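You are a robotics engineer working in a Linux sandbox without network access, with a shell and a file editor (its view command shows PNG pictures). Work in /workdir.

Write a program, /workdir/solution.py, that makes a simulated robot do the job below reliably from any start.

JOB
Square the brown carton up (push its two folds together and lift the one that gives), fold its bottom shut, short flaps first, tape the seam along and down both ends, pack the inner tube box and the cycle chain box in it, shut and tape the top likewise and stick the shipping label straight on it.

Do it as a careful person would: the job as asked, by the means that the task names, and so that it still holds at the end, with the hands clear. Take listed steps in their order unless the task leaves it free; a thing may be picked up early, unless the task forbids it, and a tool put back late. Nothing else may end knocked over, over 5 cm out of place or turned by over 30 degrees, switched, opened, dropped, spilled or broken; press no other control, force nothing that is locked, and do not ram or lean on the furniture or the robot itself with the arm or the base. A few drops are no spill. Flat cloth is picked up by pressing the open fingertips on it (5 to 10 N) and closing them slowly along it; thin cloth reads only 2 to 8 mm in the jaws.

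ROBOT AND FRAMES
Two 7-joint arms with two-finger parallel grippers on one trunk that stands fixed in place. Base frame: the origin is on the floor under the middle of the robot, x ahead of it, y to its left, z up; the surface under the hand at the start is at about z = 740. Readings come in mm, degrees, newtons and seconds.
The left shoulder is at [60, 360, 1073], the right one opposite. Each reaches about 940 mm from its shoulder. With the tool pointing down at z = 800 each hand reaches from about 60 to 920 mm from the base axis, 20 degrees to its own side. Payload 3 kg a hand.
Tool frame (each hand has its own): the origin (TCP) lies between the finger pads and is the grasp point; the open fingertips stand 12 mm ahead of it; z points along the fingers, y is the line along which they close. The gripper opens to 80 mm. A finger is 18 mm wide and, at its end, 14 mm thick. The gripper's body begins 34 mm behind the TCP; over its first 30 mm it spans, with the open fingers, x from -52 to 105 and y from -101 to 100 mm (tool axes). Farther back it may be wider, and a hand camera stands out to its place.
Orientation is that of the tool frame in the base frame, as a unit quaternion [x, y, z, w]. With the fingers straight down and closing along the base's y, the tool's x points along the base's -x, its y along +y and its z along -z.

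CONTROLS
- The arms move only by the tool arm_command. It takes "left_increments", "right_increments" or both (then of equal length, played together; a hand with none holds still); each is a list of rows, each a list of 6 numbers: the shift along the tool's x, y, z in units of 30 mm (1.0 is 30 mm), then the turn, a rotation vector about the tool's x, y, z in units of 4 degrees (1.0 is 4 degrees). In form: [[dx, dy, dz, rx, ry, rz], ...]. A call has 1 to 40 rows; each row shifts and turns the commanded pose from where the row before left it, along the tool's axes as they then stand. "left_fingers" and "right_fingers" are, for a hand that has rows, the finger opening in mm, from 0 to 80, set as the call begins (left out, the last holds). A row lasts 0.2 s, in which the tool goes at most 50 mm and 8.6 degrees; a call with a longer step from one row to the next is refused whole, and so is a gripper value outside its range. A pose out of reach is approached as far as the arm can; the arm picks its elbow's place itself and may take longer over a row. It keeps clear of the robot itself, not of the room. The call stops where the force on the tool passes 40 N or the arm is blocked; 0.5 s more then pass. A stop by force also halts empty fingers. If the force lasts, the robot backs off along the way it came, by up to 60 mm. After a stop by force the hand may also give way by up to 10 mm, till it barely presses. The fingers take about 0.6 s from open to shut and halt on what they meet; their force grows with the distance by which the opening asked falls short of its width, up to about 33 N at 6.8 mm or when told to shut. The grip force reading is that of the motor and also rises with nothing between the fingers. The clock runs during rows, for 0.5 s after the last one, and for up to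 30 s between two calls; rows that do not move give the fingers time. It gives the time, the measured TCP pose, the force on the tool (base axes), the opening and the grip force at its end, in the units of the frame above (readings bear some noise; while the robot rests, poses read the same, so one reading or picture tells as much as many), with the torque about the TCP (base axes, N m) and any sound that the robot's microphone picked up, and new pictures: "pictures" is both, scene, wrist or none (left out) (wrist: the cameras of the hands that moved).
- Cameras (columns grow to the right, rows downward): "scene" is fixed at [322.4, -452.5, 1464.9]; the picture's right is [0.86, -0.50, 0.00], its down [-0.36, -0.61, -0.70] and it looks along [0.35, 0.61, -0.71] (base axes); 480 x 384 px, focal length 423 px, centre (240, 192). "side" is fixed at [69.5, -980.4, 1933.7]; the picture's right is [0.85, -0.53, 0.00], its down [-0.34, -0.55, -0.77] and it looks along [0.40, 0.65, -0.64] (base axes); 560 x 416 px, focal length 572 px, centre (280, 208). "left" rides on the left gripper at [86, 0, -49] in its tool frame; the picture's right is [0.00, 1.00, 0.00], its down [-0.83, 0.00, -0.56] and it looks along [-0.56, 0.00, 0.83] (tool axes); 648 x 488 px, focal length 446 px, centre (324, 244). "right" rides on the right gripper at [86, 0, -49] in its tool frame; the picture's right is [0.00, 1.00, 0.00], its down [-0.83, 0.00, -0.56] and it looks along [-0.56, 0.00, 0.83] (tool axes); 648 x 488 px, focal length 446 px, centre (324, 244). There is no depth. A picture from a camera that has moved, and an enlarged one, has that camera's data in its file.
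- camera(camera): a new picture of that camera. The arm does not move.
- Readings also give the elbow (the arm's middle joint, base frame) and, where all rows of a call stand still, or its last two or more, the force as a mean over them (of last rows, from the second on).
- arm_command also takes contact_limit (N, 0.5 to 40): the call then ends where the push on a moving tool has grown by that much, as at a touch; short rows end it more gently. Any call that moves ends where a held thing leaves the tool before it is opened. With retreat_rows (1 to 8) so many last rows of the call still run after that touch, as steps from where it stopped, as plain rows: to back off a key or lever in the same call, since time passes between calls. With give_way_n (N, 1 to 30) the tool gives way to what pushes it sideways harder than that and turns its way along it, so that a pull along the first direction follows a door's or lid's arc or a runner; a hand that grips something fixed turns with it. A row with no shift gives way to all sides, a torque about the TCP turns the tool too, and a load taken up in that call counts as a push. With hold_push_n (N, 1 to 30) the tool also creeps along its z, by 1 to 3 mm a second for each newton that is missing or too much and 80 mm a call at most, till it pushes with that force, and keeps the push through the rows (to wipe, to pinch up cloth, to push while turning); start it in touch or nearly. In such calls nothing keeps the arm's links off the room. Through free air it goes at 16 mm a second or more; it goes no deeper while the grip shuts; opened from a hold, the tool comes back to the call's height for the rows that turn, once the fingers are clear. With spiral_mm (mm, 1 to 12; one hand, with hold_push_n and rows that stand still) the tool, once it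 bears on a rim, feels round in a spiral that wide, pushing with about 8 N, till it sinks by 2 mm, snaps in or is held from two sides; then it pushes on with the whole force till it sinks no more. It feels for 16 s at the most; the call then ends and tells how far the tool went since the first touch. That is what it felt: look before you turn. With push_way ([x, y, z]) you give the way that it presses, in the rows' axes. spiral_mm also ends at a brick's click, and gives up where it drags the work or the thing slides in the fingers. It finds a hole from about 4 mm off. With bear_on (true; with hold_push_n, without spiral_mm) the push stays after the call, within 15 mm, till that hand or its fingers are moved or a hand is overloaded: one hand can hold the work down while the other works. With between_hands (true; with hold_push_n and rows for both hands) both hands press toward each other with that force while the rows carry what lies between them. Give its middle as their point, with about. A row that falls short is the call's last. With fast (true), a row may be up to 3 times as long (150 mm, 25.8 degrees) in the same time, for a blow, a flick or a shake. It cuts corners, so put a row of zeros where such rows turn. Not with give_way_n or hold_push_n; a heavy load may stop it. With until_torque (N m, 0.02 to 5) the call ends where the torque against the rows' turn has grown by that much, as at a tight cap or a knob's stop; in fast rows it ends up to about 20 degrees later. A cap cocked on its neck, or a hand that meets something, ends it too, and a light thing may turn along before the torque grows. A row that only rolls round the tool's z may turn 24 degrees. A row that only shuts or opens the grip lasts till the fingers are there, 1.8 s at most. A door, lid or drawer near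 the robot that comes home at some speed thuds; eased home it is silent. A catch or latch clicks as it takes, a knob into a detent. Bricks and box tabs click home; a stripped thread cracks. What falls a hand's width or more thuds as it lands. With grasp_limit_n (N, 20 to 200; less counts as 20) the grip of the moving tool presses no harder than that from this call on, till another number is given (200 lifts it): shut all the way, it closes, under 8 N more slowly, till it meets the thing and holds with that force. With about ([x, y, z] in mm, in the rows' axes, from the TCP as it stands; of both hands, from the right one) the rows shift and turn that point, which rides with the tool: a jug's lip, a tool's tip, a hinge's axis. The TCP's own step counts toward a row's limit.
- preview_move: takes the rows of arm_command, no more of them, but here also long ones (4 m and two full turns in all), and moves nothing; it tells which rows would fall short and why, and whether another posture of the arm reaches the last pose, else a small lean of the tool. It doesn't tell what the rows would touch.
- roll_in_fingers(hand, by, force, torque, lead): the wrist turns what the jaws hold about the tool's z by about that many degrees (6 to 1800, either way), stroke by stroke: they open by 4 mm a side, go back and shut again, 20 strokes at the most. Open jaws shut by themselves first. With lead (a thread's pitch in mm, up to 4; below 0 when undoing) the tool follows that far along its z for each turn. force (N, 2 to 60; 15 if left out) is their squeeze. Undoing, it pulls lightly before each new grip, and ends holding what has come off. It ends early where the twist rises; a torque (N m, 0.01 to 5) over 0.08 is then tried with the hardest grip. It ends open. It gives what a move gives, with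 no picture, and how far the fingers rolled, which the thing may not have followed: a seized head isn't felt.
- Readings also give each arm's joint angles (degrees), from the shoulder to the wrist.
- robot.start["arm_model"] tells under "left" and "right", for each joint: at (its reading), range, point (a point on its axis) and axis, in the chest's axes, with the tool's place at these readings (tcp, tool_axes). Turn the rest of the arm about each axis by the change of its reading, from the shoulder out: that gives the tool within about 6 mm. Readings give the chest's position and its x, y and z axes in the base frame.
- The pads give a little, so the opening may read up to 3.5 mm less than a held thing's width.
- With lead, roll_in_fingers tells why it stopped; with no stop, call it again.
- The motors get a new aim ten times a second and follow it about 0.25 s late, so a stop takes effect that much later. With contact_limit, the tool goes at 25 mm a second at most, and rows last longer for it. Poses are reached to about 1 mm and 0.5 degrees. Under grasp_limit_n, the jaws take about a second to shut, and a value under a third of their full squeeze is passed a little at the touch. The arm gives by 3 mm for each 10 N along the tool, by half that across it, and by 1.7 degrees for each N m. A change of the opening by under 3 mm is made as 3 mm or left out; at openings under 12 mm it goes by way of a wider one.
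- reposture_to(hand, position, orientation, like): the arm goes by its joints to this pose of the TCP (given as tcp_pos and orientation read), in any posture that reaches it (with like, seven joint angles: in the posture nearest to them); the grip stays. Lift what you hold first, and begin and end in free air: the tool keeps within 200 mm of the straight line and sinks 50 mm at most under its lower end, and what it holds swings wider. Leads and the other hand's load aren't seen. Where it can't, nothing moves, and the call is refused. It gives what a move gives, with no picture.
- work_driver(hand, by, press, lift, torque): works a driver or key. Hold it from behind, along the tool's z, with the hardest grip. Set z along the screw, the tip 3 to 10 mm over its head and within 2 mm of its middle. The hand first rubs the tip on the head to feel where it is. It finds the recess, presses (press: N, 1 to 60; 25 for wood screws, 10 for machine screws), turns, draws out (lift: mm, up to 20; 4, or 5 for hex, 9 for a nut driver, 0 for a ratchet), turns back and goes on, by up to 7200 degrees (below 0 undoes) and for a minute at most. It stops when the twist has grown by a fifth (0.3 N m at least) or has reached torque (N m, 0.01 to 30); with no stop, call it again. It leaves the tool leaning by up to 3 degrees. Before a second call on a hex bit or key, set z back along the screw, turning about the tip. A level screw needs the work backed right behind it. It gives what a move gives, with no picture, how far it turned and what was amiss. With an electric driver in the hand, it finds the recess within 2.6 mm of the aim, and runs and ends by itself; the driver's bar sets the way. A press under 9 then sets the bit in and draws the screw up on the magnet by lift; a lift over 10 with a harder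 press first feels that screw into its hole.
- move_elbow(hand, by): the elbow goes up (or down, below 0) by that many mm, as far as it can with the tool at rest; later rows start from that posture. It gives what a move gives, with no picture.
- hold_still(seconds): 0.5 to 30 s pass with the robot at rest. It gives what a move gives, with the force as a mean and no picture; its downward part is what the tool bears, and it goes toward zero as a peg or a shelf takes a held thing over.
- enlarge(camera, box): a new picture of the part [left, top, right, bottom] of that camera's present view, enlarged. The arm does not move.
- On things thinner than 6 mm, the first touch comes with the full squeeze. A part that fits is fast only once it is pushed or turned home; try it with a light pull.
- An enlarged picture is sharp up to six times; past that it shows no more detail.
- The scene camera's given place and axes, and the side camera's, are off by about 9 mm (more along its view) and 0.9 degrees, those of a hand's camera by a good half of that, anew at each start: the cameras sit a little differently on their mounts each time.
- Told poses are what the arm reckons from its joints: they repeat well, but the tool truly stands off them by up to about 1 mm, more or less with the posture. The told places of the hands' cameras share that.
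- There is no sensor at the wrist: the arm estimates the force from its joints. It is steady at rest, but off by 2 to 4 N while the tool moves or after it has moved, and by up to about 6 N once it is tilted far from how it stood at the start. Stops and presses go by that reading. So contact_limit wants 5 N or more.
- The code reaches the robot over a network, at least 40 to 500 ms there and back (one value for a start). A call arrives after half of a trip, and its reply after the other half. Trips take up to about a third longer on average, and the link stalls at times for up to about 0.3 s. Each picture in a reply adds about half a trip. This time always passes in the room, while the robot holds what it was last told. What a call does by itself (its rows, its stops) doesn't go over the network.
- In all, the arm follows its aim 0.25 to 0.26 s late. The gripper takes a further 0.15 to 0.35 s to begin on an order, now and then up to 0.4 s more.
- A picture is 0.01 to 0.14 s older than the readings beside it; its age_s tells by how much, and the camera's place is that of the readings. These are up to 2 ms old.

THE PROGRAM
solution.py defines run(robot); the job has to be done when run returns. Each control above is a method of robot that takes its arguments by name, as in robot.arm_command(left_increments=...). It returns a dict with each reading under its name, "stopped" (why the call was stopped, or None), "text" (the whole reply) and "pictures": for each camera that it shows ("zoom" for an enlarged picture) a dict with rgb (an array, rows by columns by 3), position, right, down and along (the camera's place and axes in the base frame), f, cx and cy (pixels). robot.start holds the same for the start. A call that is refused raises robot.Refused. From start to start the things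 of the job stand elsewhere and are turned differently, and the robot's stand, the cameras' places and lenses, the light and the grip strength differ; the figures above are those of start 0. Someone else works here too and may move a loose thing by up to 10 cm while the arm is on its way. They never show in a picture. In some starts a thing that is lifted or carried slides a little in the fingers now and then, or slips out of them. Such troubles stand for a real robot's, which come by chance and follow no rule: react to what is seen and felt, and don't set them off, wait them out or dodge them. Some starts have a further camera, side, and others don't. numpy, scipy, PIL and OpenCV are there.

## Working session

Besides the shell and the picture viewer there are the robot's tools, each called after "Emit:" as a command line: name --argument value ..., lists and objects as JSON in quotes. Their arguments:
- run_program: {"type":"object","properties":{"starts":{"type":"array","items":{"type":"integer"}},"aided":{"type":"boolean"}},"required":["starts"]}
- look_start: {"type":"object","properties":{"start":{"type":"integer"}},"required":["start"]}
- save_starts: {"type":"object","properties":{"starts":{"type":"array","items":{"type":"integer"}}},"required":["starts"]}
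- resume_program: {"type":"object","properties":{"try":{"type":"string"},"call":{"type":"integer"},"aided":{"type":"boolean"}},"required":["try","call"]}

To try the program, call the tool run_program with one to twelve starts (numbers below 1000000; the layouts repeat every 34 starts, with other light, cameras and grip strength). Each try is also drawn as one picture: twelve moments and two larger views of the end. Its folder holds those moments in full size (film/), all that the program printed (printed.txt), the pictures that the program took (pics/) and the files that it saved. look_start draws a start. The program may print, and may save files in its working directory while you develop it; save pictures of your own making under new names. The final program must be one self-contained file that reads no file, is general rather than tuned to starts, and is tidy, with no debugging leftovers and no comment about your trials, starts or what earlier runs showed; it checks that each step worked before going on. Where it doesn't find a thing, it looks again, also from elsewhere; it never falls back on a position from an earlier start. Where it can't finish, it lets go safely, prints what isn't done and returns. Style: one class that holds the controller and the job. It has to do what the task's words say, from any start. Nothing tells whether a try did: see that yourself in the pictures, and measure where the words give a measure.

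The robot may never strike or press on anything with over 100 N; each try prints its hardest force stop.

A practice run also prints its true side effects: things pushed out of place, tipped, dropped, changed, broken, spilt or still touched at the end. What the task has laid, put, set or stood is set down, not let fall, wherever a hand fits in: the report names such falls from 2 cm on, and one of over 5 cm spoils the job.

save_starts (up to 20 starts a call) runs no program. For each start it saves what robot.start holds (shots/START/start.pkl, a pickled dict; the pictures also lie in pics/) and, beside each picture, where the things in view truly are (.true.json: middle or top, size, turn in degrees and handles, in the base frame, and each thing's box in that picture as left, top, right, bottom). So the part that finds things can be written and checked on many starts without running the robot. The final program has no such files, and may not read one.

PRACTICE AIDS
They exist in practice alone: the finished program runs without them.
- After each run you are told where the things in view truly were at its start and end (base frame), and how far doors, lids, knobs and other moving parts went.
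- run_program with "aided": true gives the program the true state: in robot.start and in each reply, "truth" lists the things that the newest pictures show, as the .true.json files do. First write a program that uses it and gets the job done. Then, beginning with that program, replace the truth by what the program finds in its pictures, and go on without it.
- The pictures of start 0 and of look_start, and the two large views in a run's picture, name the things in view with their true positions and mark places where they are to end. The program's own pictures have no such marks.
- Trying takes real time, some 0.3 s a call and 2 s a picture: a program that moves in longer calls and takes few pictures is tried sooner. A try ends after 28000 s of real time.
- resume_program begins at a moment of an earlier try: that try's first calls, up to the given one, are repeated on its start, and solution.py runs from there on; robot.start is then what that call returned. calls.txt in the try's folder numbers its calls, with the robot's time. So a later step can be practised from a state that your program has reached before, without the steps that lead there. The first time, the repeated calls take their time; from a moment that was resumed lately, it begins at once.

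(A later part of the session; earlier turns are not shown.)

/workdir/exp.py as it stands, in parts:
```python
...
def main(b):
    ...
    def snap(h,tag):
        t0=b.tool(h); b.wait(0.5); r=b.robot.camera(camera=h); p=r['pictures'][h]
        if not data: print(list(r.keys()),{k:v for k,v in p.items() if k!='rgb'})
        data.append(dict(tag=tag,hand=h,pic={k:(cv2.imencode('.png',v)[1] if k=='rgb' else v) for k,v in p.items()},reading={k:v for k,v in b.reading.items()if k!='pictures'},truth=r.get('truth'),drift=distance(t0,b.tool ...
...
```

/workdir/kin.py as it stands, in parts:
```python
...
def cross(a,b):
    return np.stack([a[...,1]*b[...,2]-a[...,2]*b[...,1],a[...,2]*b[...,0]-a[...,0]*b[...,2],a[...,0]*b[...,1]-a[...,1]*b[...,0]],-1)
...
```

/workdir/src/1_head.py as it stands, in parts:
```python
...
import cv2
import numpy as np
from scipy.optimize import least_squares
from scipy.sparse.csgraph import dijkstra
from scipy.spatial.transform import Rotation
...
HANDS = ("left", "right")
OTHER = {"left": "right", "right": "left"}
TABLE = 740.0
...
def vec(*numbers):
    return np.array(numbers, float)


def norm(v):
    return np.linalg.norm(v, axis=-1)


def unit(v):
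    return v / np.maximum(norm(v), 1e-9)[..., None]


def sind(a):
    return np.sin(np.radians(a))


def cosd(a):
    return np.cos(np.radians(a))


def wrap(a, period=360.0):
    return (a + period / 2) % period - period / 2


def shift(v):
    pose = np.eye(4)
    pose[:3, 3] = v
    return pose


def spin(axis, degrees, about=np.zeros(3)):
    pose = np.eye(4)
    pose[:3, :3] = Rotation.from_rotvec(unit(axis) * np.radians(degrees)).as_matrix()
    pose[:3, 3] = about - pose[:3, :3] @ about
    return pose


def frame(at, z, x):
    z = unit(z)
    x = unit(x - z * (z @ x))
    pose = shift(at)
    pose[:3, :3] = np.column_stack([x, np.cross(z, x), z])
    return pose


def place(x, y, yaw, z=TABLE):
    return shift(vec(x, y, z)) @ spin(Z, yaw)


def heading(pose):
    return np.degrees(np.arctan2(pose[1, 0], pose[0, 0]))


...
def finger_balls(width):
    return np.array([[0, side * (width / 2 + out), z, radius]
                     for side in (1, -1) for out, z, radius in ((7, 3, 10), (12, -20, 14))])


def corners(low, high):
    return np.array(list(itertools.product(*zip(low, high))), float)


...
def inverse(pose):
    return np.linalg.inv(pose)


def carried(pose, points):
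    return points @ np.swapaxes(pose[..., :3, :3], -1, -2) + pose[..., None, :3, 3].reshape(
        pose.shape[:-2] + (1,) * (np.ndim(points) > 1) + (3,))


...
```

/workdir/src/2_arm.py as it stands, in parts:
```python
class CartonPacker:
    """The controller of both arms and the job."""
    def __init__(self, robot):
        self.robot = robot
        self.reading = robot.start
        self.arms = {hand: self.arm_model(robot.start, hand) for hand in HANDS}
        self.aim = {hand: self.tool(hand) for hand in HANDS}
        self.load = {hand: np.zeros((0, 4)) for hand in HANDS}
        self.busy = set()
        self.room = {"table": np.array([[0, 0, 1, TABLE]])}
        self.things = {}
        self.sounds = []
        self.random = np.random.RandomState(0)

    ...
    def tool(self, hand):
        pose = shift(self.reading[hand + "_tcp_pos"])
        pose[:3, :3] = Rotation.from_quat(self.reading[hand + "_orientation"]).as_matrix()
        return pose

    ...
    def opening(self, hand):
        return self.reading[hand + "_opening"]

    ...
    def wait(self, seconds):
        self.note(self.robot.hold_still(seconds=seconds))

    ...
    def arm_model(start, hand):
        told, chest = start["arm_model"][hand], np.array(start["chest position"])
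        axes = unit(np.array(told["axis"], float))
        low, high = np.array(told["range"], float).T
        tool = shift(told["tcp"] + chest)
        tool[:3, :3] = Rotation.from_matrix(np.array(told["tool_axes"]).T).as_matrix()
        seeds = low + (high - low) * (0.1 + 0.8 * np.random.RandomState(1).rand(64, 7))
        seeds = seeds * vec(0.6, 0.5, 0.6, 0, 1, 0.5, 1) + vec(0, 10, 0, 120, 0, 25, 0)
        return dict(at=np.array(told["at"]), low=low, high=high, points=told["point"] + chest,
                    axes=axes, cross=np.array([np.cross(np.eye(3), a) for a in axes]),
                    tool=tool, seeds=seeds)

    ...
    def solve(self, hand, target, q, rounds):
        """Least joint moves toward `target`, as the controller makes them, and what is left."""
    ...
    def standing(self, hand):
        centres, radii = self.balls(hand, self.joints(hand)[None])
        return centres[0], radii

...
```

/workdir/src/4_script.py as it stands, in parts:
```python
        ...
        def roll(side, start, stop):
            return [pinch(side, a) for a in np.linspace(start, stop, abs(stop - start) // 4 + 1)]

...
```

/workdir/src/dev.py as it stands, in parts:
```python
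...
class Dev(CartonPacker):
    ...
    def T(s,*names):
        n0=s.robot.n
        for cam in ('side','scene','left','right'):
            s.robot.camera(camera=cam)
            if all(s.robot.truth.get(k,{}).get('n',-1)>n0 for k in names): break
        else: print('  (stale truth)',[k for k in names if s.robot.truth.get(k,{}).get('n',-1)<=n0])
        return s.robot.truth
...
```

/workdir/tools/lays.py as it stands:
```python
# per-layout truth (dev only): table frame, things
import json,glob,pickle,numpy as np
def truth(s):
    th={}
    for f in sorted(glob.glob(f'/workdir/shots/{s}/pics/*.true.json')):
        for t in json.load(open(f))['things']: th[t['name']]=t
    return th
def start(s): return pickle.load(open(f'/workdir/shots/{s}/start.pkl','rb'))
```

View /workdir/v/a.png

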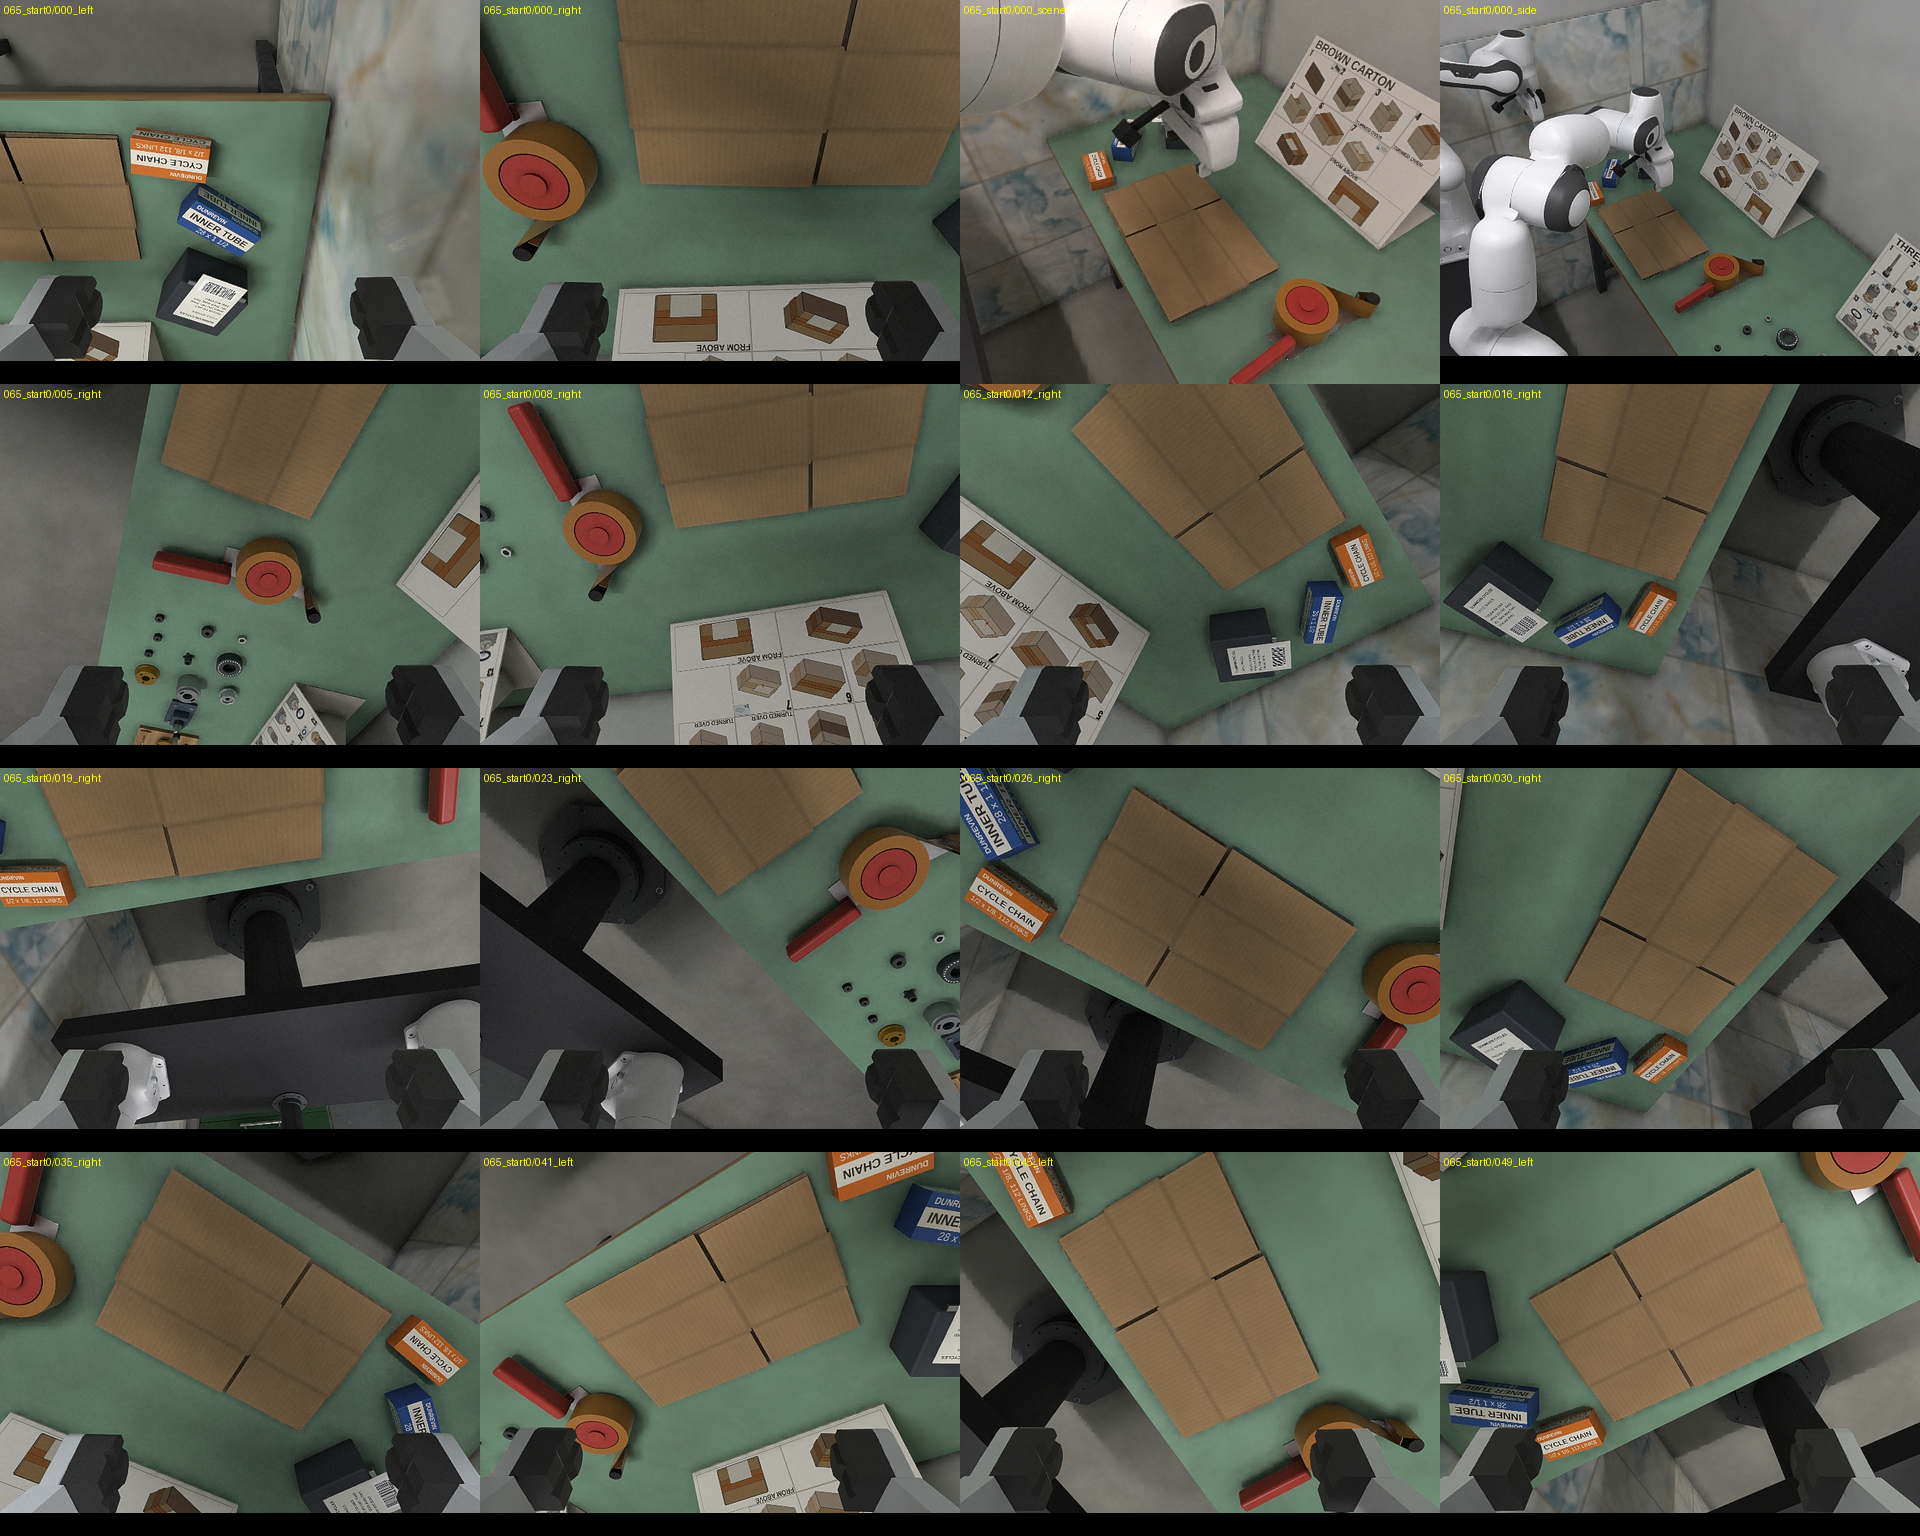

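```bash
cd /workdir && cat > src/1b_looks.py <<'EOF'

# What things look like. A model is a function of a few numbers. It gives the convex parts of a
# thing's outline (part, corner, 3) in the thing's frame, which lies on the table.

KINDS = ("table", "white", "card", "orange", "red", "blue", "dark", "hidden")
# The colours' log(red / green) and log(blue / green), less those of the table.
TINTS = np.array([[0, 0], [0.2, 0.17], [0.55, -0.3], [0.85, -0.7], [1.1, 0.05], [-0.3, 0.65]], np.float32)
CARD = ("card", "orange")
LYING = frame(np.zeros(3), -Y, Z)   # the carton on a long wall, or flat
LAID = frame(np.zeros(3), Y, X)     # the carton on an end wall
STANDING = np.eye(4)
THICK, GAP, FLAP, LONG, SHORT, HX, HY = 3.5, 4.0, 75.0, 45.5, 42.0, 75.0, 110.0


def worth(colours, other):
    """What each kind of pixel counts for where one of `colours` is expected."""
    return np.array([1 if kind in colours else {"table": -1, "hidden": 0}.get(kind, other) for kind in KINDS],
                    np.float32)


def carton_parts(attitude, under, shear, *flaps):
    """The carton's four walls, its flaps at the far end of z (long ones first) and the others."""
    across = vec(sind(shear), cosd(shear), 0)
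    walls, upper, lower = [], [], []
    for angle, middle, run, half, crease in zip(
            flaps, (HX * across, -HX * across, HY * Y, -HY * Y), (Y, -Y, -across, across),
            (HY, HY, HX, HX), (LONG, LONG, SHORT, SHORT)):
        wall = frame(middle, Z, np.cross(run, Z))
        flap, hinge = corners((0, GAP - half, crease), (THICK, half - GAP, crease + FLAP)), vec(THICK / 2, 0, crease)
        walls.append(carried(wall, corners((0, -half, -crease), (THICK, half, crease))))
        upper.append(carried(wall @ spin(Y, -angle, hinge), flap))
        lower.append(carried(wall @ spin(X, 180) @ spin(Y, -under, hinge), flap))
    parts = carried(attitude, np.array(walls + upper + lower))
    return parts - Z * parts[..., 2].min()


def scatter(parts, spacing):
    """Points spread over convex parts, a little inside their edges."""
    parts = parts + 0.08 * (parts.mean(1, keepdims=True) - parts)
    points = ((parts[:, :, None] + parts[:, None]) / 2).reshape(-1, 3)
    return points[np.unique(np.round(points / spacing), axis=0, return_index=True)[1]]


def patch(low, high, spacing):
    return np.array(list(itertools.product(*(np.linspace(a, b, int(round((b - a) / spacing)) + 1)
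                                             for a, b in zip(low, high)))))


def disc(at, radius):
    return at + radius * np.column_stack([cosd(np.arange(0, 360, 45)), sind(np.arange(0, 360, 45)), np.zeros(8)])


def box_looks(colour, length, width, height):
    half = vec(length / 2, width / 2, 0)
    top = patch(height * Z + 4 * (X + Y) - half, height * Z - 4 * (X + Y) + half, 11)
    band = np.abs(top[:, 1]) < width / 8
    return dict(outline=corners(-half, half + height * Z)[None], colours=(colour, "white", "dark"),
                marks=[(top[np.abs(top[:, 1]) > width / 3], (colour,)), (top[band], ("white",))])


BOXES = {"blue": (115, 52, 48), "orange": (100, 54, 32)}
LEAFLET = spin(Y, 35)
LOOKS = {
    **{colour: box_looks(colour, *size) for colour, size in BOXES.items()},
    "label": dict(
        outline=corners((-38, -57, 75), (38, 57, 75))[None], colours=("white",),
        marks=[(patch((-33, -52, 75), (33, 52, 75), 16), ("white",)),
               (np.vstack([patch((x, -25, 72), (x, 75, 72), 14) for x in (-50, 50)]
                          + [patch((-40, 72, 72), (40, 72, 72), 14)]), ("dark",))]),
    "gun": dict(
        outline=np.array([corners((-153, -27, 14), (-23, -7, 44)), disc(vec(35.5, 9.5, 56), 38)]), colours=("red",),
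        marks=[(np.vstack([patch((-148, -17, 40), (-28, -17, 40), 10), disc(vec(35.5, 9.5, 56), 30)]), ("red",)),
               (disc(vec(35.5, 9.5, 54), 46), CARD)]),
    "leaflet": dict(
        outline=carried(LEAFLET, corners((0, -210, 0), (1, 210, 320)))[None], colours=("white", "card"),
        marks=[(carried(LEAFLET, patch((0, -200, 10), (0, 200, 250), 50)), ("white",)),
               (patch((-12, -200, 0), (-12, 200, 0), 20), ("table",))])}

EOF
cat > src/3_eyes.py <<'EOF'

    # ------------------------------------------------------------------ pictures

    def snap(self, hand):
        """A new picture of a hand's camera, each pixel sorted by its kind of colour."""
        self.wait(0.5)
        picture = self.robot.camera(camera=hand)["pictures"][hand]
        rgb = cv2.GaussianBlur(picture["rgb"].astype(np.float32), (0, 0), 0.8) + 4
        tint = np.log(rgb[..., ::2] / rgb[..., 1:2])
        green = (tint < -0.09).all(-1) & (rgb[..., 1] > 40)
        if green.mean() > 0.08 or hand not in self.table_colour:
            self.table_colour[hand] = np.median(rgb[green], 0) if green.any() else vec(100, 122, 100)
        table = self.table_colour[hand].astype(np.float32)
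        kinds = norm(tint[..., None, :] - np.log(table[::2] / table[1]) - TINTS).argmin(-1).astype(np.uint8)
        light = rgb[..., 1] / table[1]
        kinds[(light < 0.22) | ((kinds == KINDS.index("white")) & (light < 0.6))] = KINDS.index("dark")
        view = dict(hand=hand, kinds=kinds, light=light, f=picture["f"], centre=vec(picture["cx"], picture["cy"]) - 0.5,
                    camera=frame(picture["position"], picture["along"], picture["right"]))
        fingers = finger_balls(self.opening(hand)) + vec(0, 0, 0, 4)
        other = OTHER[hand]
        for centres, radii in (self.standing(other), (carried(self.tool(hand), fingers[:, :3]), fingers[:, 3]),
                               (carried(self.tool(other), finger_balls(self.opening(other))[:, :3]), fingers[:, 3])):
            depths = carried(inverse(view["camera"]), centres)[:, 2]
            for at, depth, radius in zip(self.project(view, centres), depths, radii):
                if depth > radius and norm(at) < 3000:
                    cv2.circle(kinds, tuple(map(int, at)), int(1.2 * view["f"] * radius / depth), KINDS.index("hidden"), -1)
        kinds[:3] = kinds[-3:] = kinds[:, :3] = kinds[:, -3:] = KINDS.index("hidden")
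        return view

    def project(self, view, points, mount=None):
        local = carried(inverse(view["camera"] @ (self.mounts[view["hand"]] if mount is None else mount)), points)
        return view["f"] * local[..., :2] / np.maximum(local[..., 2:], 1) + view["centre"]

    @staticmethod
    def pixels(image, at):
        at = np.clip(at + 0.5, 0, vec(*image.shape[1::-1]) - 1).astype(np.int32)
        return image[at[..., 1], at[..., 0]]

    def match(self, views, marks, poses):
        """How well the pictures show the marks' colours (1 at best) for a thing at each pose."""
        total = np.zeros(len(poses))
        for points, colours in marks:
            cloud = carried(poses.astype(np.float32), points.astype(np.float32))
            kinds = np.array([self.pixels(view["kinds"], self.project(view, cloud)) for view in views])
            seen = (kinds != KINDS.index("hidden")).sum((0, 2))
            total += worth(colours, -0.4)[kinds].sum((0, 2)) / np.maximum(seen + 0.1 * len(points), 0.7 * len(points))
        return total / len(marks)

    def search(self, views, marks, near, radius, turn):
        """The pose within so far of `near` at which the marks match best, and how well."""
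        def grid(poses, radius, step, turn, angle):
            moves = patch((-radius, -radius, 0), (radius, radius, 0), step)
            poses = np.array([pose @ spin(Z, a) for pose in poses for a in np.arange(-turn, turn + 1, angle)])
            poses = np.repeat(poses[None], len(moves), 0)
            poses[..., :3, 3] += moves[:, None]
            return poses.reshape(-1, 4, 4)

        def best(poses, marks, count):
            scores = np.concatenate([self.match(views, marks, part) for part in np.array_split(poses, len(poses) // 2000 + 1)])
            scores -= norm((poses - near)[:, :3].reshape(-1, 12) * np.tile(vec(60, 60, 60, 1), 3)) / 20000
            order = np.argsort(-scores)[:count]
            return poses[order], scores[order]

        few = [(points[::len(points) // 12 + 1], colours) for points, colours in marks]
        poses = best(best(grid([near], radius, 14, turn, 12), few, 1500)[0], marks, 6)[0]
        poses, scores = best(grid(poses, 8, 4, 6, 3), marks, 1)
        return poses[0], scores[0]

    def edges(self, view, parts, colours, reach):
        """Points on the outline of parts (as two corners and a share), and where the picture has them."""
        flat = self.project(view, parts)
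        shape, pairs = np.zeros_like(view["kinds"]), []
        for i, part in enumerate(np.clip(flat, -3000, 3000).astype(np.float32)):
            hull = cv2.convexHull(part, returnPoints=False)[:, 0]
            cv2.fillConvexPoly(shape, np.round(16 * part[hull]).astype(np.int32), 1, shift=4)
            for a, b in zip(hull, np.roll(hull, -1)):
                count = min(int(norm(part[a] - part[b]) / 7), 60)
                pairs += [(i * len(part) + a, i * len(part) + b, (k + 0.5) / count) for k in range(count)]
        one, two, share = np.reshape(pairs, (-1, 3)).T
        one, two, flat, parts = one.astype(int), two.astype(int), flat.reshape(-1, 2), parts.reshape(-1, 3)
        at = self.project(view, parts[one] + share[:, None] * (parts[two] - parts[one]))
        outward = unit(flat[two] - flat[one]) @ np.array([[0, -1], [1, 0]])
        steps = np.arange(-reach - 3.5, reach + 4)
        kinds = self.pixels(view["kinds"], at[:, None] + steps[:, None] * outward[:, None])
        open_air = ((self.pixels(shape, at + 2 * outward) == 0) & (self.pixels(shape, at + 5 * outward) == 0)
                    & (kinds[:, reach:reach + 8] != KINDS.index("hidden")).all(1))
        drop = sliding_window_view(worth(colours, -0.7)[kinds], 8, 1) @ np.repeat([1, -1], 4) / 8
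        drop -= np.abs(np.arange(-reach, reach + 1)) / (12 * reach)
        found = open_air & (drop.max(1) > 0.6)
        seen = at + (drop.argmax(1) - reach)[:, None] * outward
        return [v[found] for v in (one, two, share[:, None], outward, seen)], open_air.sum()

    def fit(self, views, model, colours, pose, numbers=(), play=(), calibrate=False):
        """Lay a model's outline on the pictures' edges.

        Gives the pose, the model's numbers (each may stray by about its `play`), and the share of
        the outline that lies on an edge. With `calibrate` the cameras' mounts are fitted too."""
        def unpack(x):
            mounts = {hand: frame_of(v) for hand, v in zip(HANDS, x[-12:].reshape(2, 6))} if calibrate else self.mounts
            shape = numbers + x[4:4 + len(play)]
            return pose @ place(*x[:3], 0), shape, mounts

        def misses(x):
            at, shape, mounts = unpack(x)
            points = carried(at, model(*shape)).reshape(-1, 3)
            return np.concatenate([
                np.sum((self.project(view, points[one] + share * (points[two] - points[one]), mounts[view["hand"]])
                        - seen) * outward, 1) + x[3] for view, ((one, two, share, outward, seen), _) in zip(views, found)])

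        spread = np.r_[30, 30, 10, 0.3, play, [1.5, 1.5, 1.5, 0.15, 0.15, 0.15] * 2 * calibrate]
        numbers, x = np.array(numbers, float), np.zeros(len(spread))
        for reach in (16, 10, 6, 4, 3):
            at, shape, self.mounts = unpack(x)
            found = [self.edges(view, carried(at, model(*shape)), colours, reach) for view in views]
            x = least_squares(lambda x: np.r_[misses(x), x / spread], x, x_scale=spread, loss="cauchy",
                              f_scale=reach / 3, max_nfev=8, diff_step=None).x
        at, shape, self.mounts = unpack(x)
        self.debug = x, misses(x), found
        return at, shape, np.sum(np.abs(misses(x)) < 2) / max(sum(count for _, count in found), 20)
EOF
python3 - <<'EOF'
import re
p='/workdir/src/1_head.py'; s=open(p).read()
s=s.replace("import numpy as np\n","import numpy as np\nfrom numpy.lib.stride_tricks import sliding_window_view\n")
s=s.replace('''def place(x, y''','''def frame_of(numbers):
    """The pose for a shift and a rotation vector."""
    pose = shift(numbers[:3])
    pose[:3, :3] = Rotation.from_rotvec(numbers[3:], degrees=True).as_matrix()
    return pose


def place(x, y''')
open(p,'w').write(s)
p='/workdir/src/2_arm.py'; s=open(p).read()
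s=s.replace("        self.sounds = []\n","        self.at = {}\n        self.mounts = {hand: np.eye(4) for hand in HANDS}\n        self.table_colour = {}\n        self.sounds = []\n")
open(p,'w').write(s)
EOF
cat > tools/off.py <<'EOF'
# offline harness: recorded pictures -> views
import sys,glob,os,pickle,time
os.environ['OMP_NUM_THREADS']=os.environ['OPENBLAS_NUM_THREADS']='1'
sys.path.insert(0,'/workdir/tools')
import lays
exec(''.join(open(f).read() for f in sorted(glob.glob('/workdir/src/[0-9]*.py'))))
np.set_printoptions(precision=1,suppress=True,linewidth=170)
class Rec:
    class Refused(Exception): pass
    def __init__(s,start): s.start=start; s.d=None
    def hold_still(s,**k): return s.d['reading']
    def camera(s,camera): return {'pictures':{camera:dict(s.d['pic'],rgb=cv2.imdecode(s.d['pic']['rgb'],1))}}
def load(run):
    D=pickle.load(open(glob.glob(f'/workdir/runs/{run}/data.pkl')[0],'rb')); r=Rec(D['start']); b=CartonPacker(r); V=[]
    for d in D['data']:
        r.d=d; v=b.snap(d['hand']); v.update(tag=d['tag'],rgb=cv2.imdecode(d['pic']['rgb'],1),truth=d.get('truth')); V.append(v)
    return b,V,D
PAL=np.array([[40,120,40],[230,230,230],[170,120,60],[255,140,0],[230,0,0],[0,60,255],[20,20,20],[120,0,120]],np.uint8)
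def draw(b,v,parts=None,kinds=False):
    im=np.ascontiguousarray(PAL[v['kinds']] if kinds else v['rgb'])
    for P in parts or []:
        for part in np.clip(b.project(v,P),-3000,3000).astype(np.float32): cv2.polylines(im,[np.round(16*cv2.convexHull(part)).astype(np.int32)],True,(0,255,255),1,cv2.LINE_AA,4)
    return im
def sheet(ims,cols,w,out='/workdir/v/a.png'):
    ims=[cv2.resize(i,(w,int(i.shape[0]*w/i.shape[1])),interpolation=cv2.INTER_AREA) for i in ims]; ims+=[ims[0]*0]*(-len(ims)%cols)
    cv2.imwrite(out,np.vstack([np.hstack(ims[i:i+cols]) for i in range(0,len(ims),cols)])[...,::-1])
EOF
cat > /tmp/t1.py <<'EOF'
exec(open('/workdir/tools/off.py').read())
ims=[]
for r,ks in (('065_start0',(0,2,3,6,9,10)),('065_start12',(1,2,6)),('065_start29',(2,3,9))):
    t=time.time(); b,V,D=load(r); print(time.time()-t,b.table_colour); ims+=[draw(b,V[k],kinds=True) for k in ks]
sheet(ims,4,480)
EOF
python3 /tmp/t1.py
```

```text
0.8801171779632568 {'right': array([ 82.2, 103.7,  88.1], dtype=float32), 'left': array([ 94.4, 118. ,  98.9], dtype=float32)}
0.7203242778778076 {'right': array([104.1, 133.1, 112.7], dtype=float32), 'left': array([119.1, 147.5, 121.2], dtype=float32)}
0.7325568199157715 {'right': array([ 98.2, 118.1,  95.4], dtype=float32), 'left': array([103.6, 130.7, 107.3], dtype=float32)}
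```

View /workdir/v/a.png

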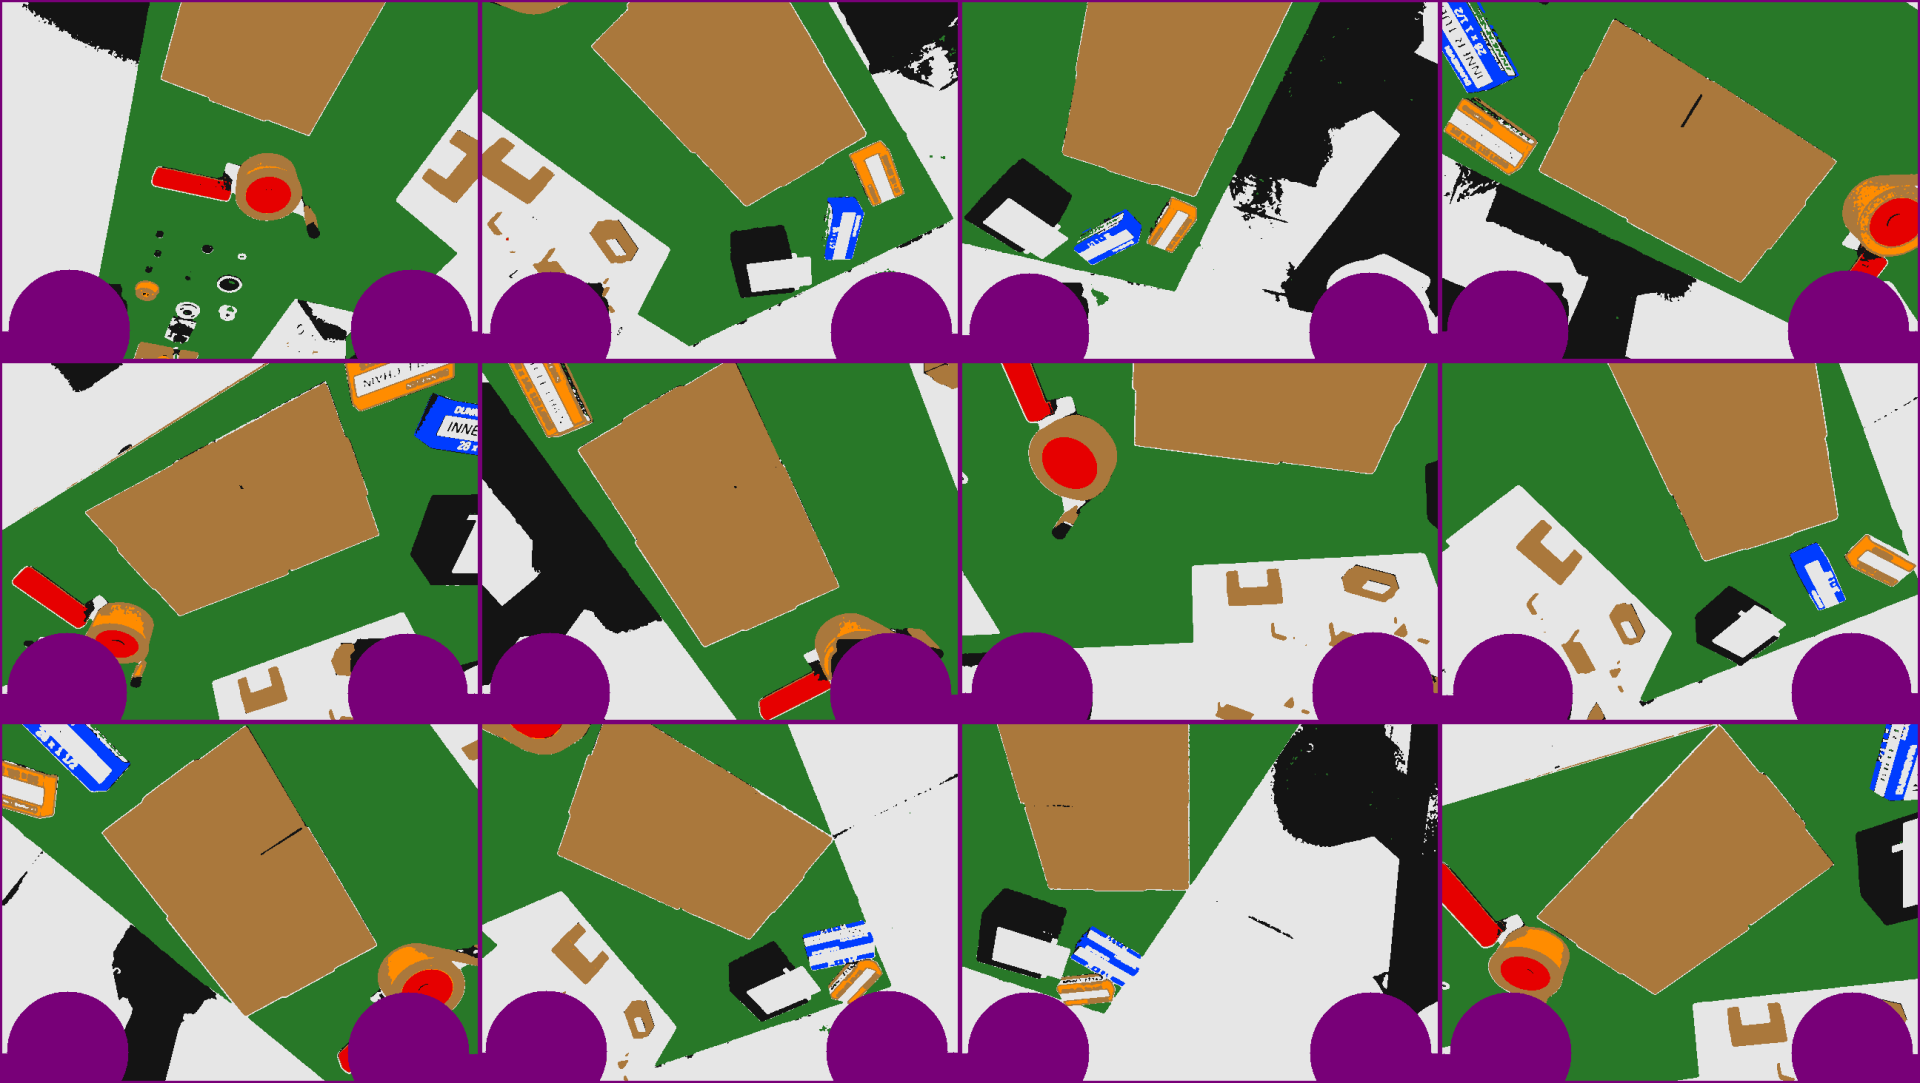

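```bash
cd /workdir && cat > /tmp/t2.py <<'EOF'
exec(open('/workdir/tools/off.py').read())
from functools import partial
ims=[]
for r in ('065_start0','065_start12','065_start29'):
    b,V,D=load(r); T=lays.truth(int(r.split('start')[1])%34); S=[v for v in V if v['tag']=='survey']; L=[v for v in V if v['tag']=='look']
    c=T['brown carton inside']; flat=place(*c['top'][:2],c['yaw'])@shift(vec(75,40,0))@spin(Z,0)
    model=lambda: carton_parts(LYING,0,178,0,0,0,0)
    near=place(*b.tool('right')[:2,3],0); t=time.time()
    P,sc=b.search(S,[(scatter(model(),25),CARD)],place(550,0,0),500,90); print(r,'search %.1fs %.2f'%(time.time()-t,sc),P[:2,3],heading(P),'true',flat[:2,3],heading(flat))
    P=P@spin(Z,180*(abs(wrap(heading(P)-heading(flat)))>90))
    for vs,cal in ((L,0),(L,1),(S+L,1),(S,0)):
        t=time.time(); Q,_,q=b.fit(vs,model,CARD,P,calibrate=cal); x,m,f=b.debug
        print('  fit %.1fs q %.2f'%(time.time()-t,q),(inverse(flat)@Q)[:2,3],'%.2f'%wrap(heading(Q)-heading(flat)),'grow %.2f rms %.2f'%(x[3],np.sqrt(np.mean(np.minimum(m**2,4)))),np.round(x[4:],2).tolist())
    ims+=[draw(b,v,[carried(Q,model())]) for v in (L[0],L[-1])]
sheet(ims,3,648)
EOF
python3 /tmp/t2.py
```

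```text
065_start0 search 0.3s 0.90 [599.3  71.4] -89.99999999999999 true [601.4  70.6] -92.0
  fit 0.2s q 0.33 [-0.6 -2.6] -0.32 grow -1.94 rms 1.34 []
  fit 0.5s q 0.99 [ 0.4 -0.4] 1.51 grow -0.42 rms 0.82 [-0.69, -0.18, -1.65, -0.8, 0.73, -1.39, -6.5, 2.49, 1.43, 0.36, -0.08, -0.96]
  fit 0.7s q 0.98 [ 0.8 -0.6] 0.19 grow 0.53 rms 0.85 [2.2, -2.34, -4.73, -1.1, 0.33, -0.17, -3.35, 2.02, -2.54, 0.27, -0.51, 0.24]
  fit 0.2s q 0.99 [ 1.3 -0.7] 0.17 grow 0.34 rms 0.71 []
065_start12 search 0.3s 0.90 [ 609.4 -306.8] 36.0 true [ 611.9 -306.4] -147.0
  fit 0.2s q 0.30 [3.1 2.4] 0.58 grow 0.84 rms 1.32 []
  fit 0.4s q 0.98 [ 0.  -0.5] 0.27 grow -0.02 rms 0.71 [-3.31, -4.8, -6.04, 0.12, 0.21, -0.02, -5.97, -7.59, 0.21, 0.11, -0.32, 0.06]
  fit 0.6s q 0.99 [ 0.1 -0.4] 0.17 grow 0.69 rms 0.70 [-1.67, -5.28, -8.5, 0.04, 0.04, 0.01, -6.16, -8.42, -2.29, -0.02, -0.3, 0.16]
  fit 0.2s q 0.99 [ 0.1 -0.3] 0.16 grow 0.73 rms 0.65 []
065_start29 search 0.3s 0.93 [ 613.4 -355.2] 74.99999999999999 true [ 616.2 -350.8] -105.00000000000001
  fit 0.2s q 0.84 [ 0.8 -0.7] -0.10 grow 0.41 rms 1.07 []
  fit 0.4s q 0.99 [ 0.3 -0.9] -0.31 grow -0.04 rms 0.69 [-0.59, -0.74, 7.71, 0.48, 0.05, -0.06, -0.57, -1.18, 1.93, -0.24, 0.03, 0.35]
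  fit 0.6s q 0.98 [ 0.6 -0.7] -0.29 grow 0.45 rms 0.79 [-1.57, -0.86, 5.91, 0.4, 0.14, -0.01, -1.4, -0.28, -0.31, -0.14, 0.11, 0.33]
  fit 0.2s q 0.98 [ 0.7 -0.7] -0.29 grow 0.42 rms 0.83 []
```

View /workdir/v/a.png

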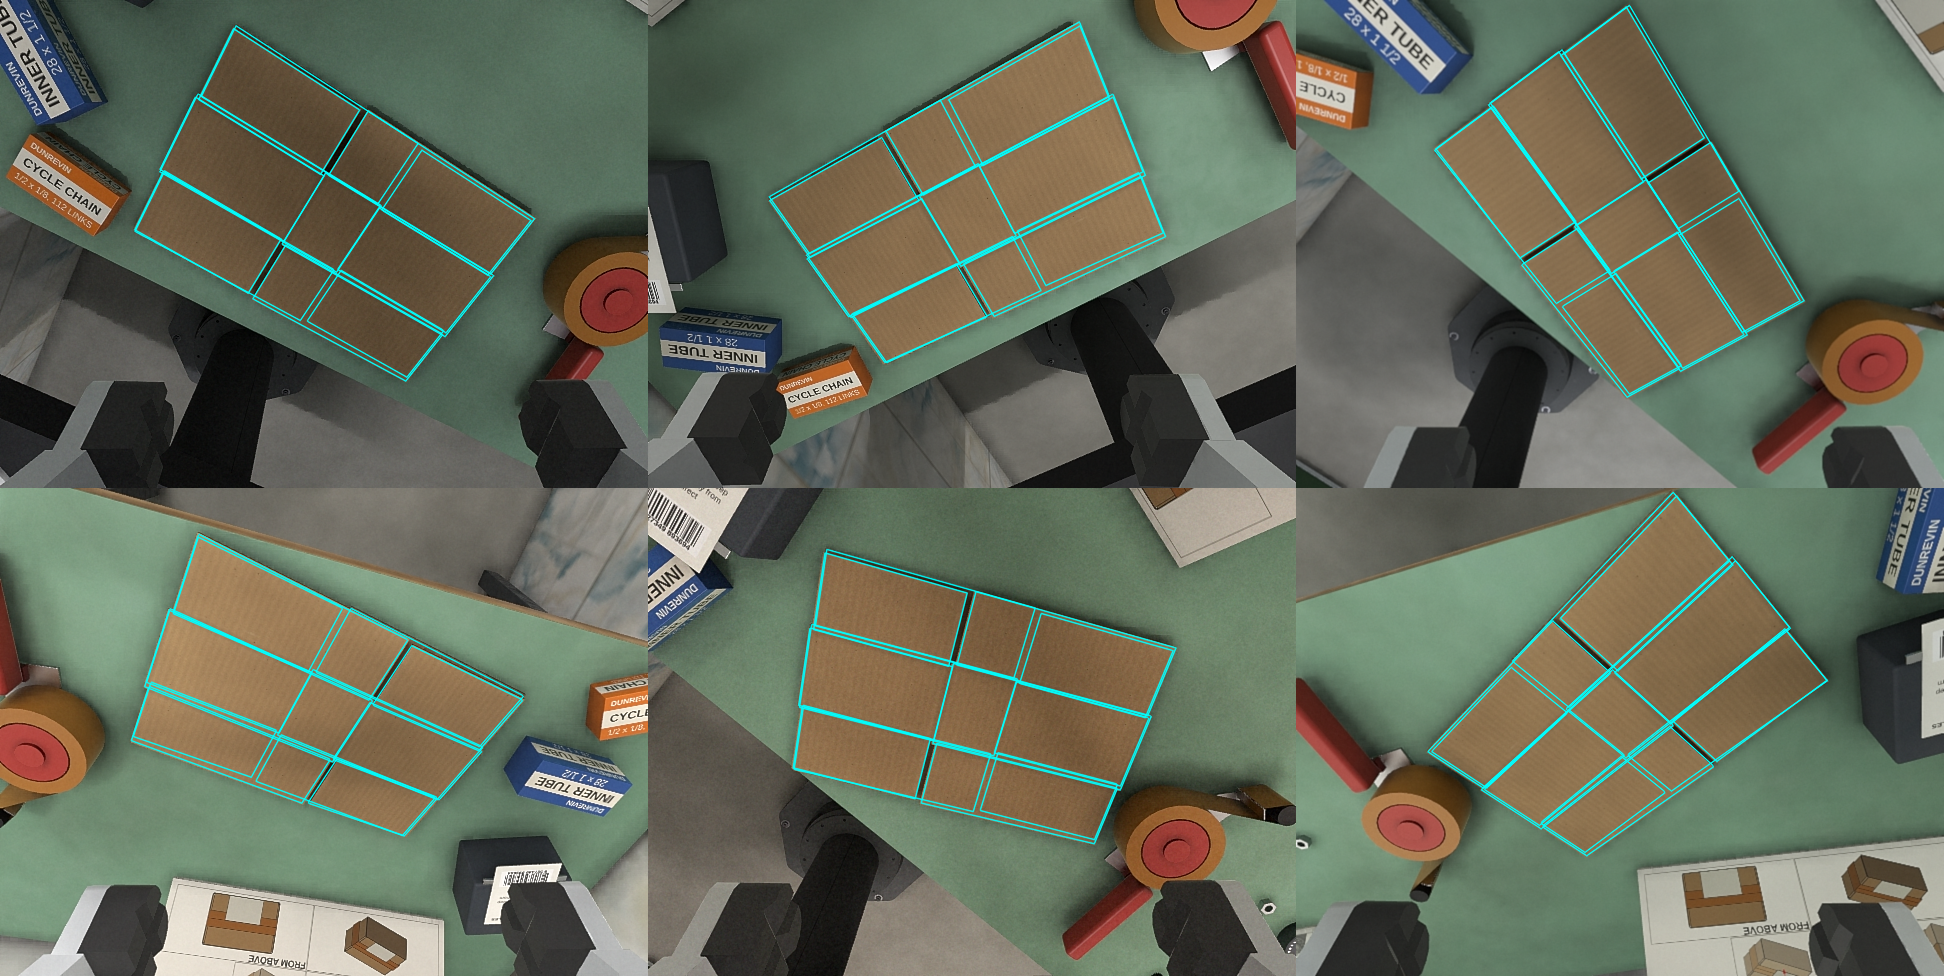

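```bash
cd /workdir && python3 - <<'EOF'
p='/workdir/src/1b_looks.py'; s=open(p).read()
s=s.replace("across = vec(sind(shear), cosd(shear), 0)","across = vec(sind(shear), -cosd(shear), 0)")
open(p,'w').write(s)
p='/workdir/src/1_head.py'; s=open(p).read()
s=s.replace("from scipy.optimize import least_squares\n","")
open(p,'w').write(s)
p='/workdir/src/3_eyes.py'; s=open(p).read()
a=s.index("        spread = np.r_[30"); 
s=s[:a]+'''        spread = np.r_[30, 30, 10, 0.3, play, [2, 2, 2, 0.25, 0.25, 0.25] * 2 * calibrate]
        numbers, x = np.array(numbers, float), np.zeros(len(spread))
        for reach in (16, 12, 8, 5, 4, 3):
            at, shape, self.mounts = unpack(x)
            found = [self.edges(view, carried(at, model(*shape)), colours, reach) for view in views]
            miss = misses(x)
            slopes = np.column_stack([(misses(x + d) - miss) * 100 for d in np.diag(spread) / 100])
            step = np.zeros(len(x))
            for scale in (reach, reach / 2, reach / 3, reach / 3):
                weighted = slopes.T / (1 + ((miss + slopes @ step) / scale) ** 2)
                step = -np.linalg.solve(weighted @ slopes + np.eye(len(x)), weighted @ miss + x / spread)
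            x = x + step * spread
        at, shape, self.mounts = unpack(x)
        self.debug = x, misses(x), found
        return at, shape, np.sum(np.abs(misses(x)) < 2) / max(sum(count for _, count in found), 20)

    def find_room(self, views):
        """The table's front edge, and its left and far edges as walls."""
        ground = patch((0, -900, TABLE), (1500, 900, TABLE), 4).reshape(376, -1, 3)
        kinds = np.array([self.pixels(view["kinds"], self.project(view, ground)) for view in views])
        green = (kinds == KINDS.index("table")).any(0).astype(np.uint8)
        _, blobs, sizes, _ = cv2.connectedComponentsWithStats(cv2.morphologyEx(green, cv2.MORPH_OPEN, np.ones((6, 6))))
        top = ground[np.isin(blobs, 1 + np.flatnonzero(sizes[1:, cv2.CC_STAT_AREA] > 1000))]
        if len(top) < 5000:
            raise RuntimeError("the table is not seen")
        sides = []
        for yaw in np.arange(-75, 75, 0.25):
            axes = spin(Z, yaw)[:3, :2].T
            along, across = axes @ top[::3].T
            sides.append((np.ptp(along) + across.max() - across.mean(), yaw))
        ahead, left = spin(Z, min(sides)[1])[:3, :2].T
        self.edge = np.r_[ahead, (top @ ahead).min() - 2]
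        self.room["back"] = np.r_[-ahead, -(top @ ahead).max() - 2][None]
        self.room["left"] = np.r_[-left, -(top @ left).max() - 2][None]
'''
s=s.replace("fingers = finger_balls(self.opening(hand)) + vec(0, 0, 0, 4)","fingers = finger_balls(self.opening(hand) - 5) + vec(0, 0, 0, 5)")
open(p,'w').write(s)
EOF
cat > /tmp/t3.py <<'EOF'
exec(open('/workdir/tools/off.py').read())
ims=[]
for r in ('065_start0','065_start12','065_start29'):
    b,V,D=load(r); T=lays.truth(int(r.split('start')[1])%34); S=[v for v in V if v['tag']=='survey']; L=[v for v in V if v['tag']=='look']
    T.update({t['name']:t for v in V for t in v['truth']})
    c=T['brown carton inside']; flat=place(*c['top'][:2],c['yaw'])@shift(vec(75,40,0))
    model=lambda: carton_parts(LYING,0,2,0,0,0,0)
    Q,_,q=b.fit(V,model,CARD,flat@place(3,3,1,0),calibrate=1); x,m,f=b.debug
    print(r,'q %.2f'%q,(inverse(flat)@Q)[:2,3],'%.2f'%wrap(heading(Q)-heading(flat)),'grow %.2f rms %.2f'%(x[3],np.sqrt(np.mean(np.minimum(m**2,4)))),np.round(x[4:],2).tolist())
    t=time.time(); b.find_room(S); F=D['table']
    print('  room %.1fs'%(time.time()-t),'yaw %.2f'%(np.degrees(np.arctan2(b.edge[1],b.edge[0]))-heading(F)),'front %.0f'%(b.edge[3]-b.edge[:3]@carried(F,vec(0,-450,0))),'back %.0f'%(b.room['back'][0,:3]@carried(F,vec(0,-450,0))-b.room['back'][0,3]),'left %.0f'%(b.room['left'][0,:3]@carried(F,vec(200,0,0))-b.room['left'][0,3]))
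    P=[]
    for k,n in (('blue','inner tube box'),('orange','cycle chain box'),('label','shipping label'),('gun','red tape gun'),('leaflet',None)):
        t=time.time(); K=LOOKS[k]; A,sc=b.search(S,K['marks'],Q,520,180); t=time.time()-t
        B,_,q=b.fit(S,lambda:K['outline'],K['colours'],A); P.append(carried(B,K['outline']))
        tr=place(*T[n]['centre'][:2],T[n]['yaw']) if n else F; per=180 if k in BOXES else 360
        print('  %s %.1fs score %.2f q %.2f'%(k,t,sc,q),*['%s %.1f'%((inverse(tr)@U)[:2,3],wrap(heading(U)-heading(tr),per)) for U in (A,B)],'grow %.1f'%b.debug[0][3])
    ims+=[draw(b,v,P) for v in (S[1],S[2],S[3])]
sheet(ims,3,648)
EOF
python3 /tmp/t3.py
```

```text
065_start0 q 0.98 [ 0.8 -0.6] 0.18 grow 0.47 rms 0.85 [2.05, -0.03, -4.48, -0.85, 0.34, -0.18, -2.99, 2.29, -2.38, 0.3, -0.54, 0.23]
  room 0.1s yaw 0.00 front 13 back 717 left 17
  blue 1.2s score 0.88 q 0.78 [-2.2 -0.2] -2.8 [0.1 1.2] -0.1 grow -0.2
  orange 1.0s score 0.78 q 0.62 [12.3  0.3] 1.2 [-0.8 -0.7] -0.1 grow -0.9
  label 1.3s score 0.86 q 0.50 [ 372.7 -478.8] 79.2 [ 388.6 -470.8] 78.9 grow 0.1
  gun 1.1s score 0.95 q 0.86 [-2.7  4. ] -0.8 [-0.4  0.2] 0.9 grow -0.5
  leaflet 1.3s score 0.88 q 0.60 [266.1  16.6] 91.2 [266.1  10.4] 90.0 grow -0.0
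065_start12 q 0.99 [ 0.1 -0.4] 0.16 grow 0.56 rms 0.70 [-1.41, -3.58, -7.95, 0.21, -0.01, 0.04, -5.85, -7.91, -1.81, 0.05, -0.33, 0.17]
  room 0.1s yaw 0.00 front 10 back 718 left 23
  blue 1.2s score 0.85 q 0.90 [-1.5  0.5] -2.8 [-1.6 -1.2] 0.2 grow 0.1
  orange 1.1s score 0.64 q 0.46 [ 0.1 -0.2] -0.8 [5.  1.5] 1.7 grow -0.3
  label 1.3s score 0.94 q 0.94 [1.7 5.1] -0.8 [-1.3  1.9] 0.3 grow 1.6
  gun 1.1s score 0.95 q 0.90 [-1.   4.2] 1.2 [0.5 0.6] 0.8 grow -0.7
  leaflet 1.4s score 0.88 q 0.74 [ 485.4 -386.2] 0.2 [ 493.1 -391.7] -0.1 grow -0.1
065_start29 q 0.99 [ 0.5 -0.7] -0.29 grow 0.50 rms 0.78 [-1.6, -1.47, 5.88, 0.34, 0.16, 0.01, -1.34, -0.73, -0.46, -0.19, 0.1, 0.33]
  room 0.1s yaw 0.00 front 9 back 718 left 23
  blue 1.2s score 0.88 q 0.79 [-0.4  2.9] -3.3 [-0.5 -2.2] 0.0 grow 0.1
  orange 1.0s score 0.75 q 0.53 [-0.6 -1.7] 0.7 [7.2 8.6] 1.0 grow 0.0
  label 1.2s score 0.94 q 0.94 [1.6 1.6] -2.3 [-0.8  1.6] 0.5 grow 1.0
  gun 1.0s score 0.96 q 0.88 [1.6 5.4] 0.7 [0.4 0.2] 0.6 grow -0.6
  leaflet 1.2s score 0.82 q 0.41 [   3.8 -979.6] 179.7 [  12.4 -971.2] 179.9 grow 0.0
```

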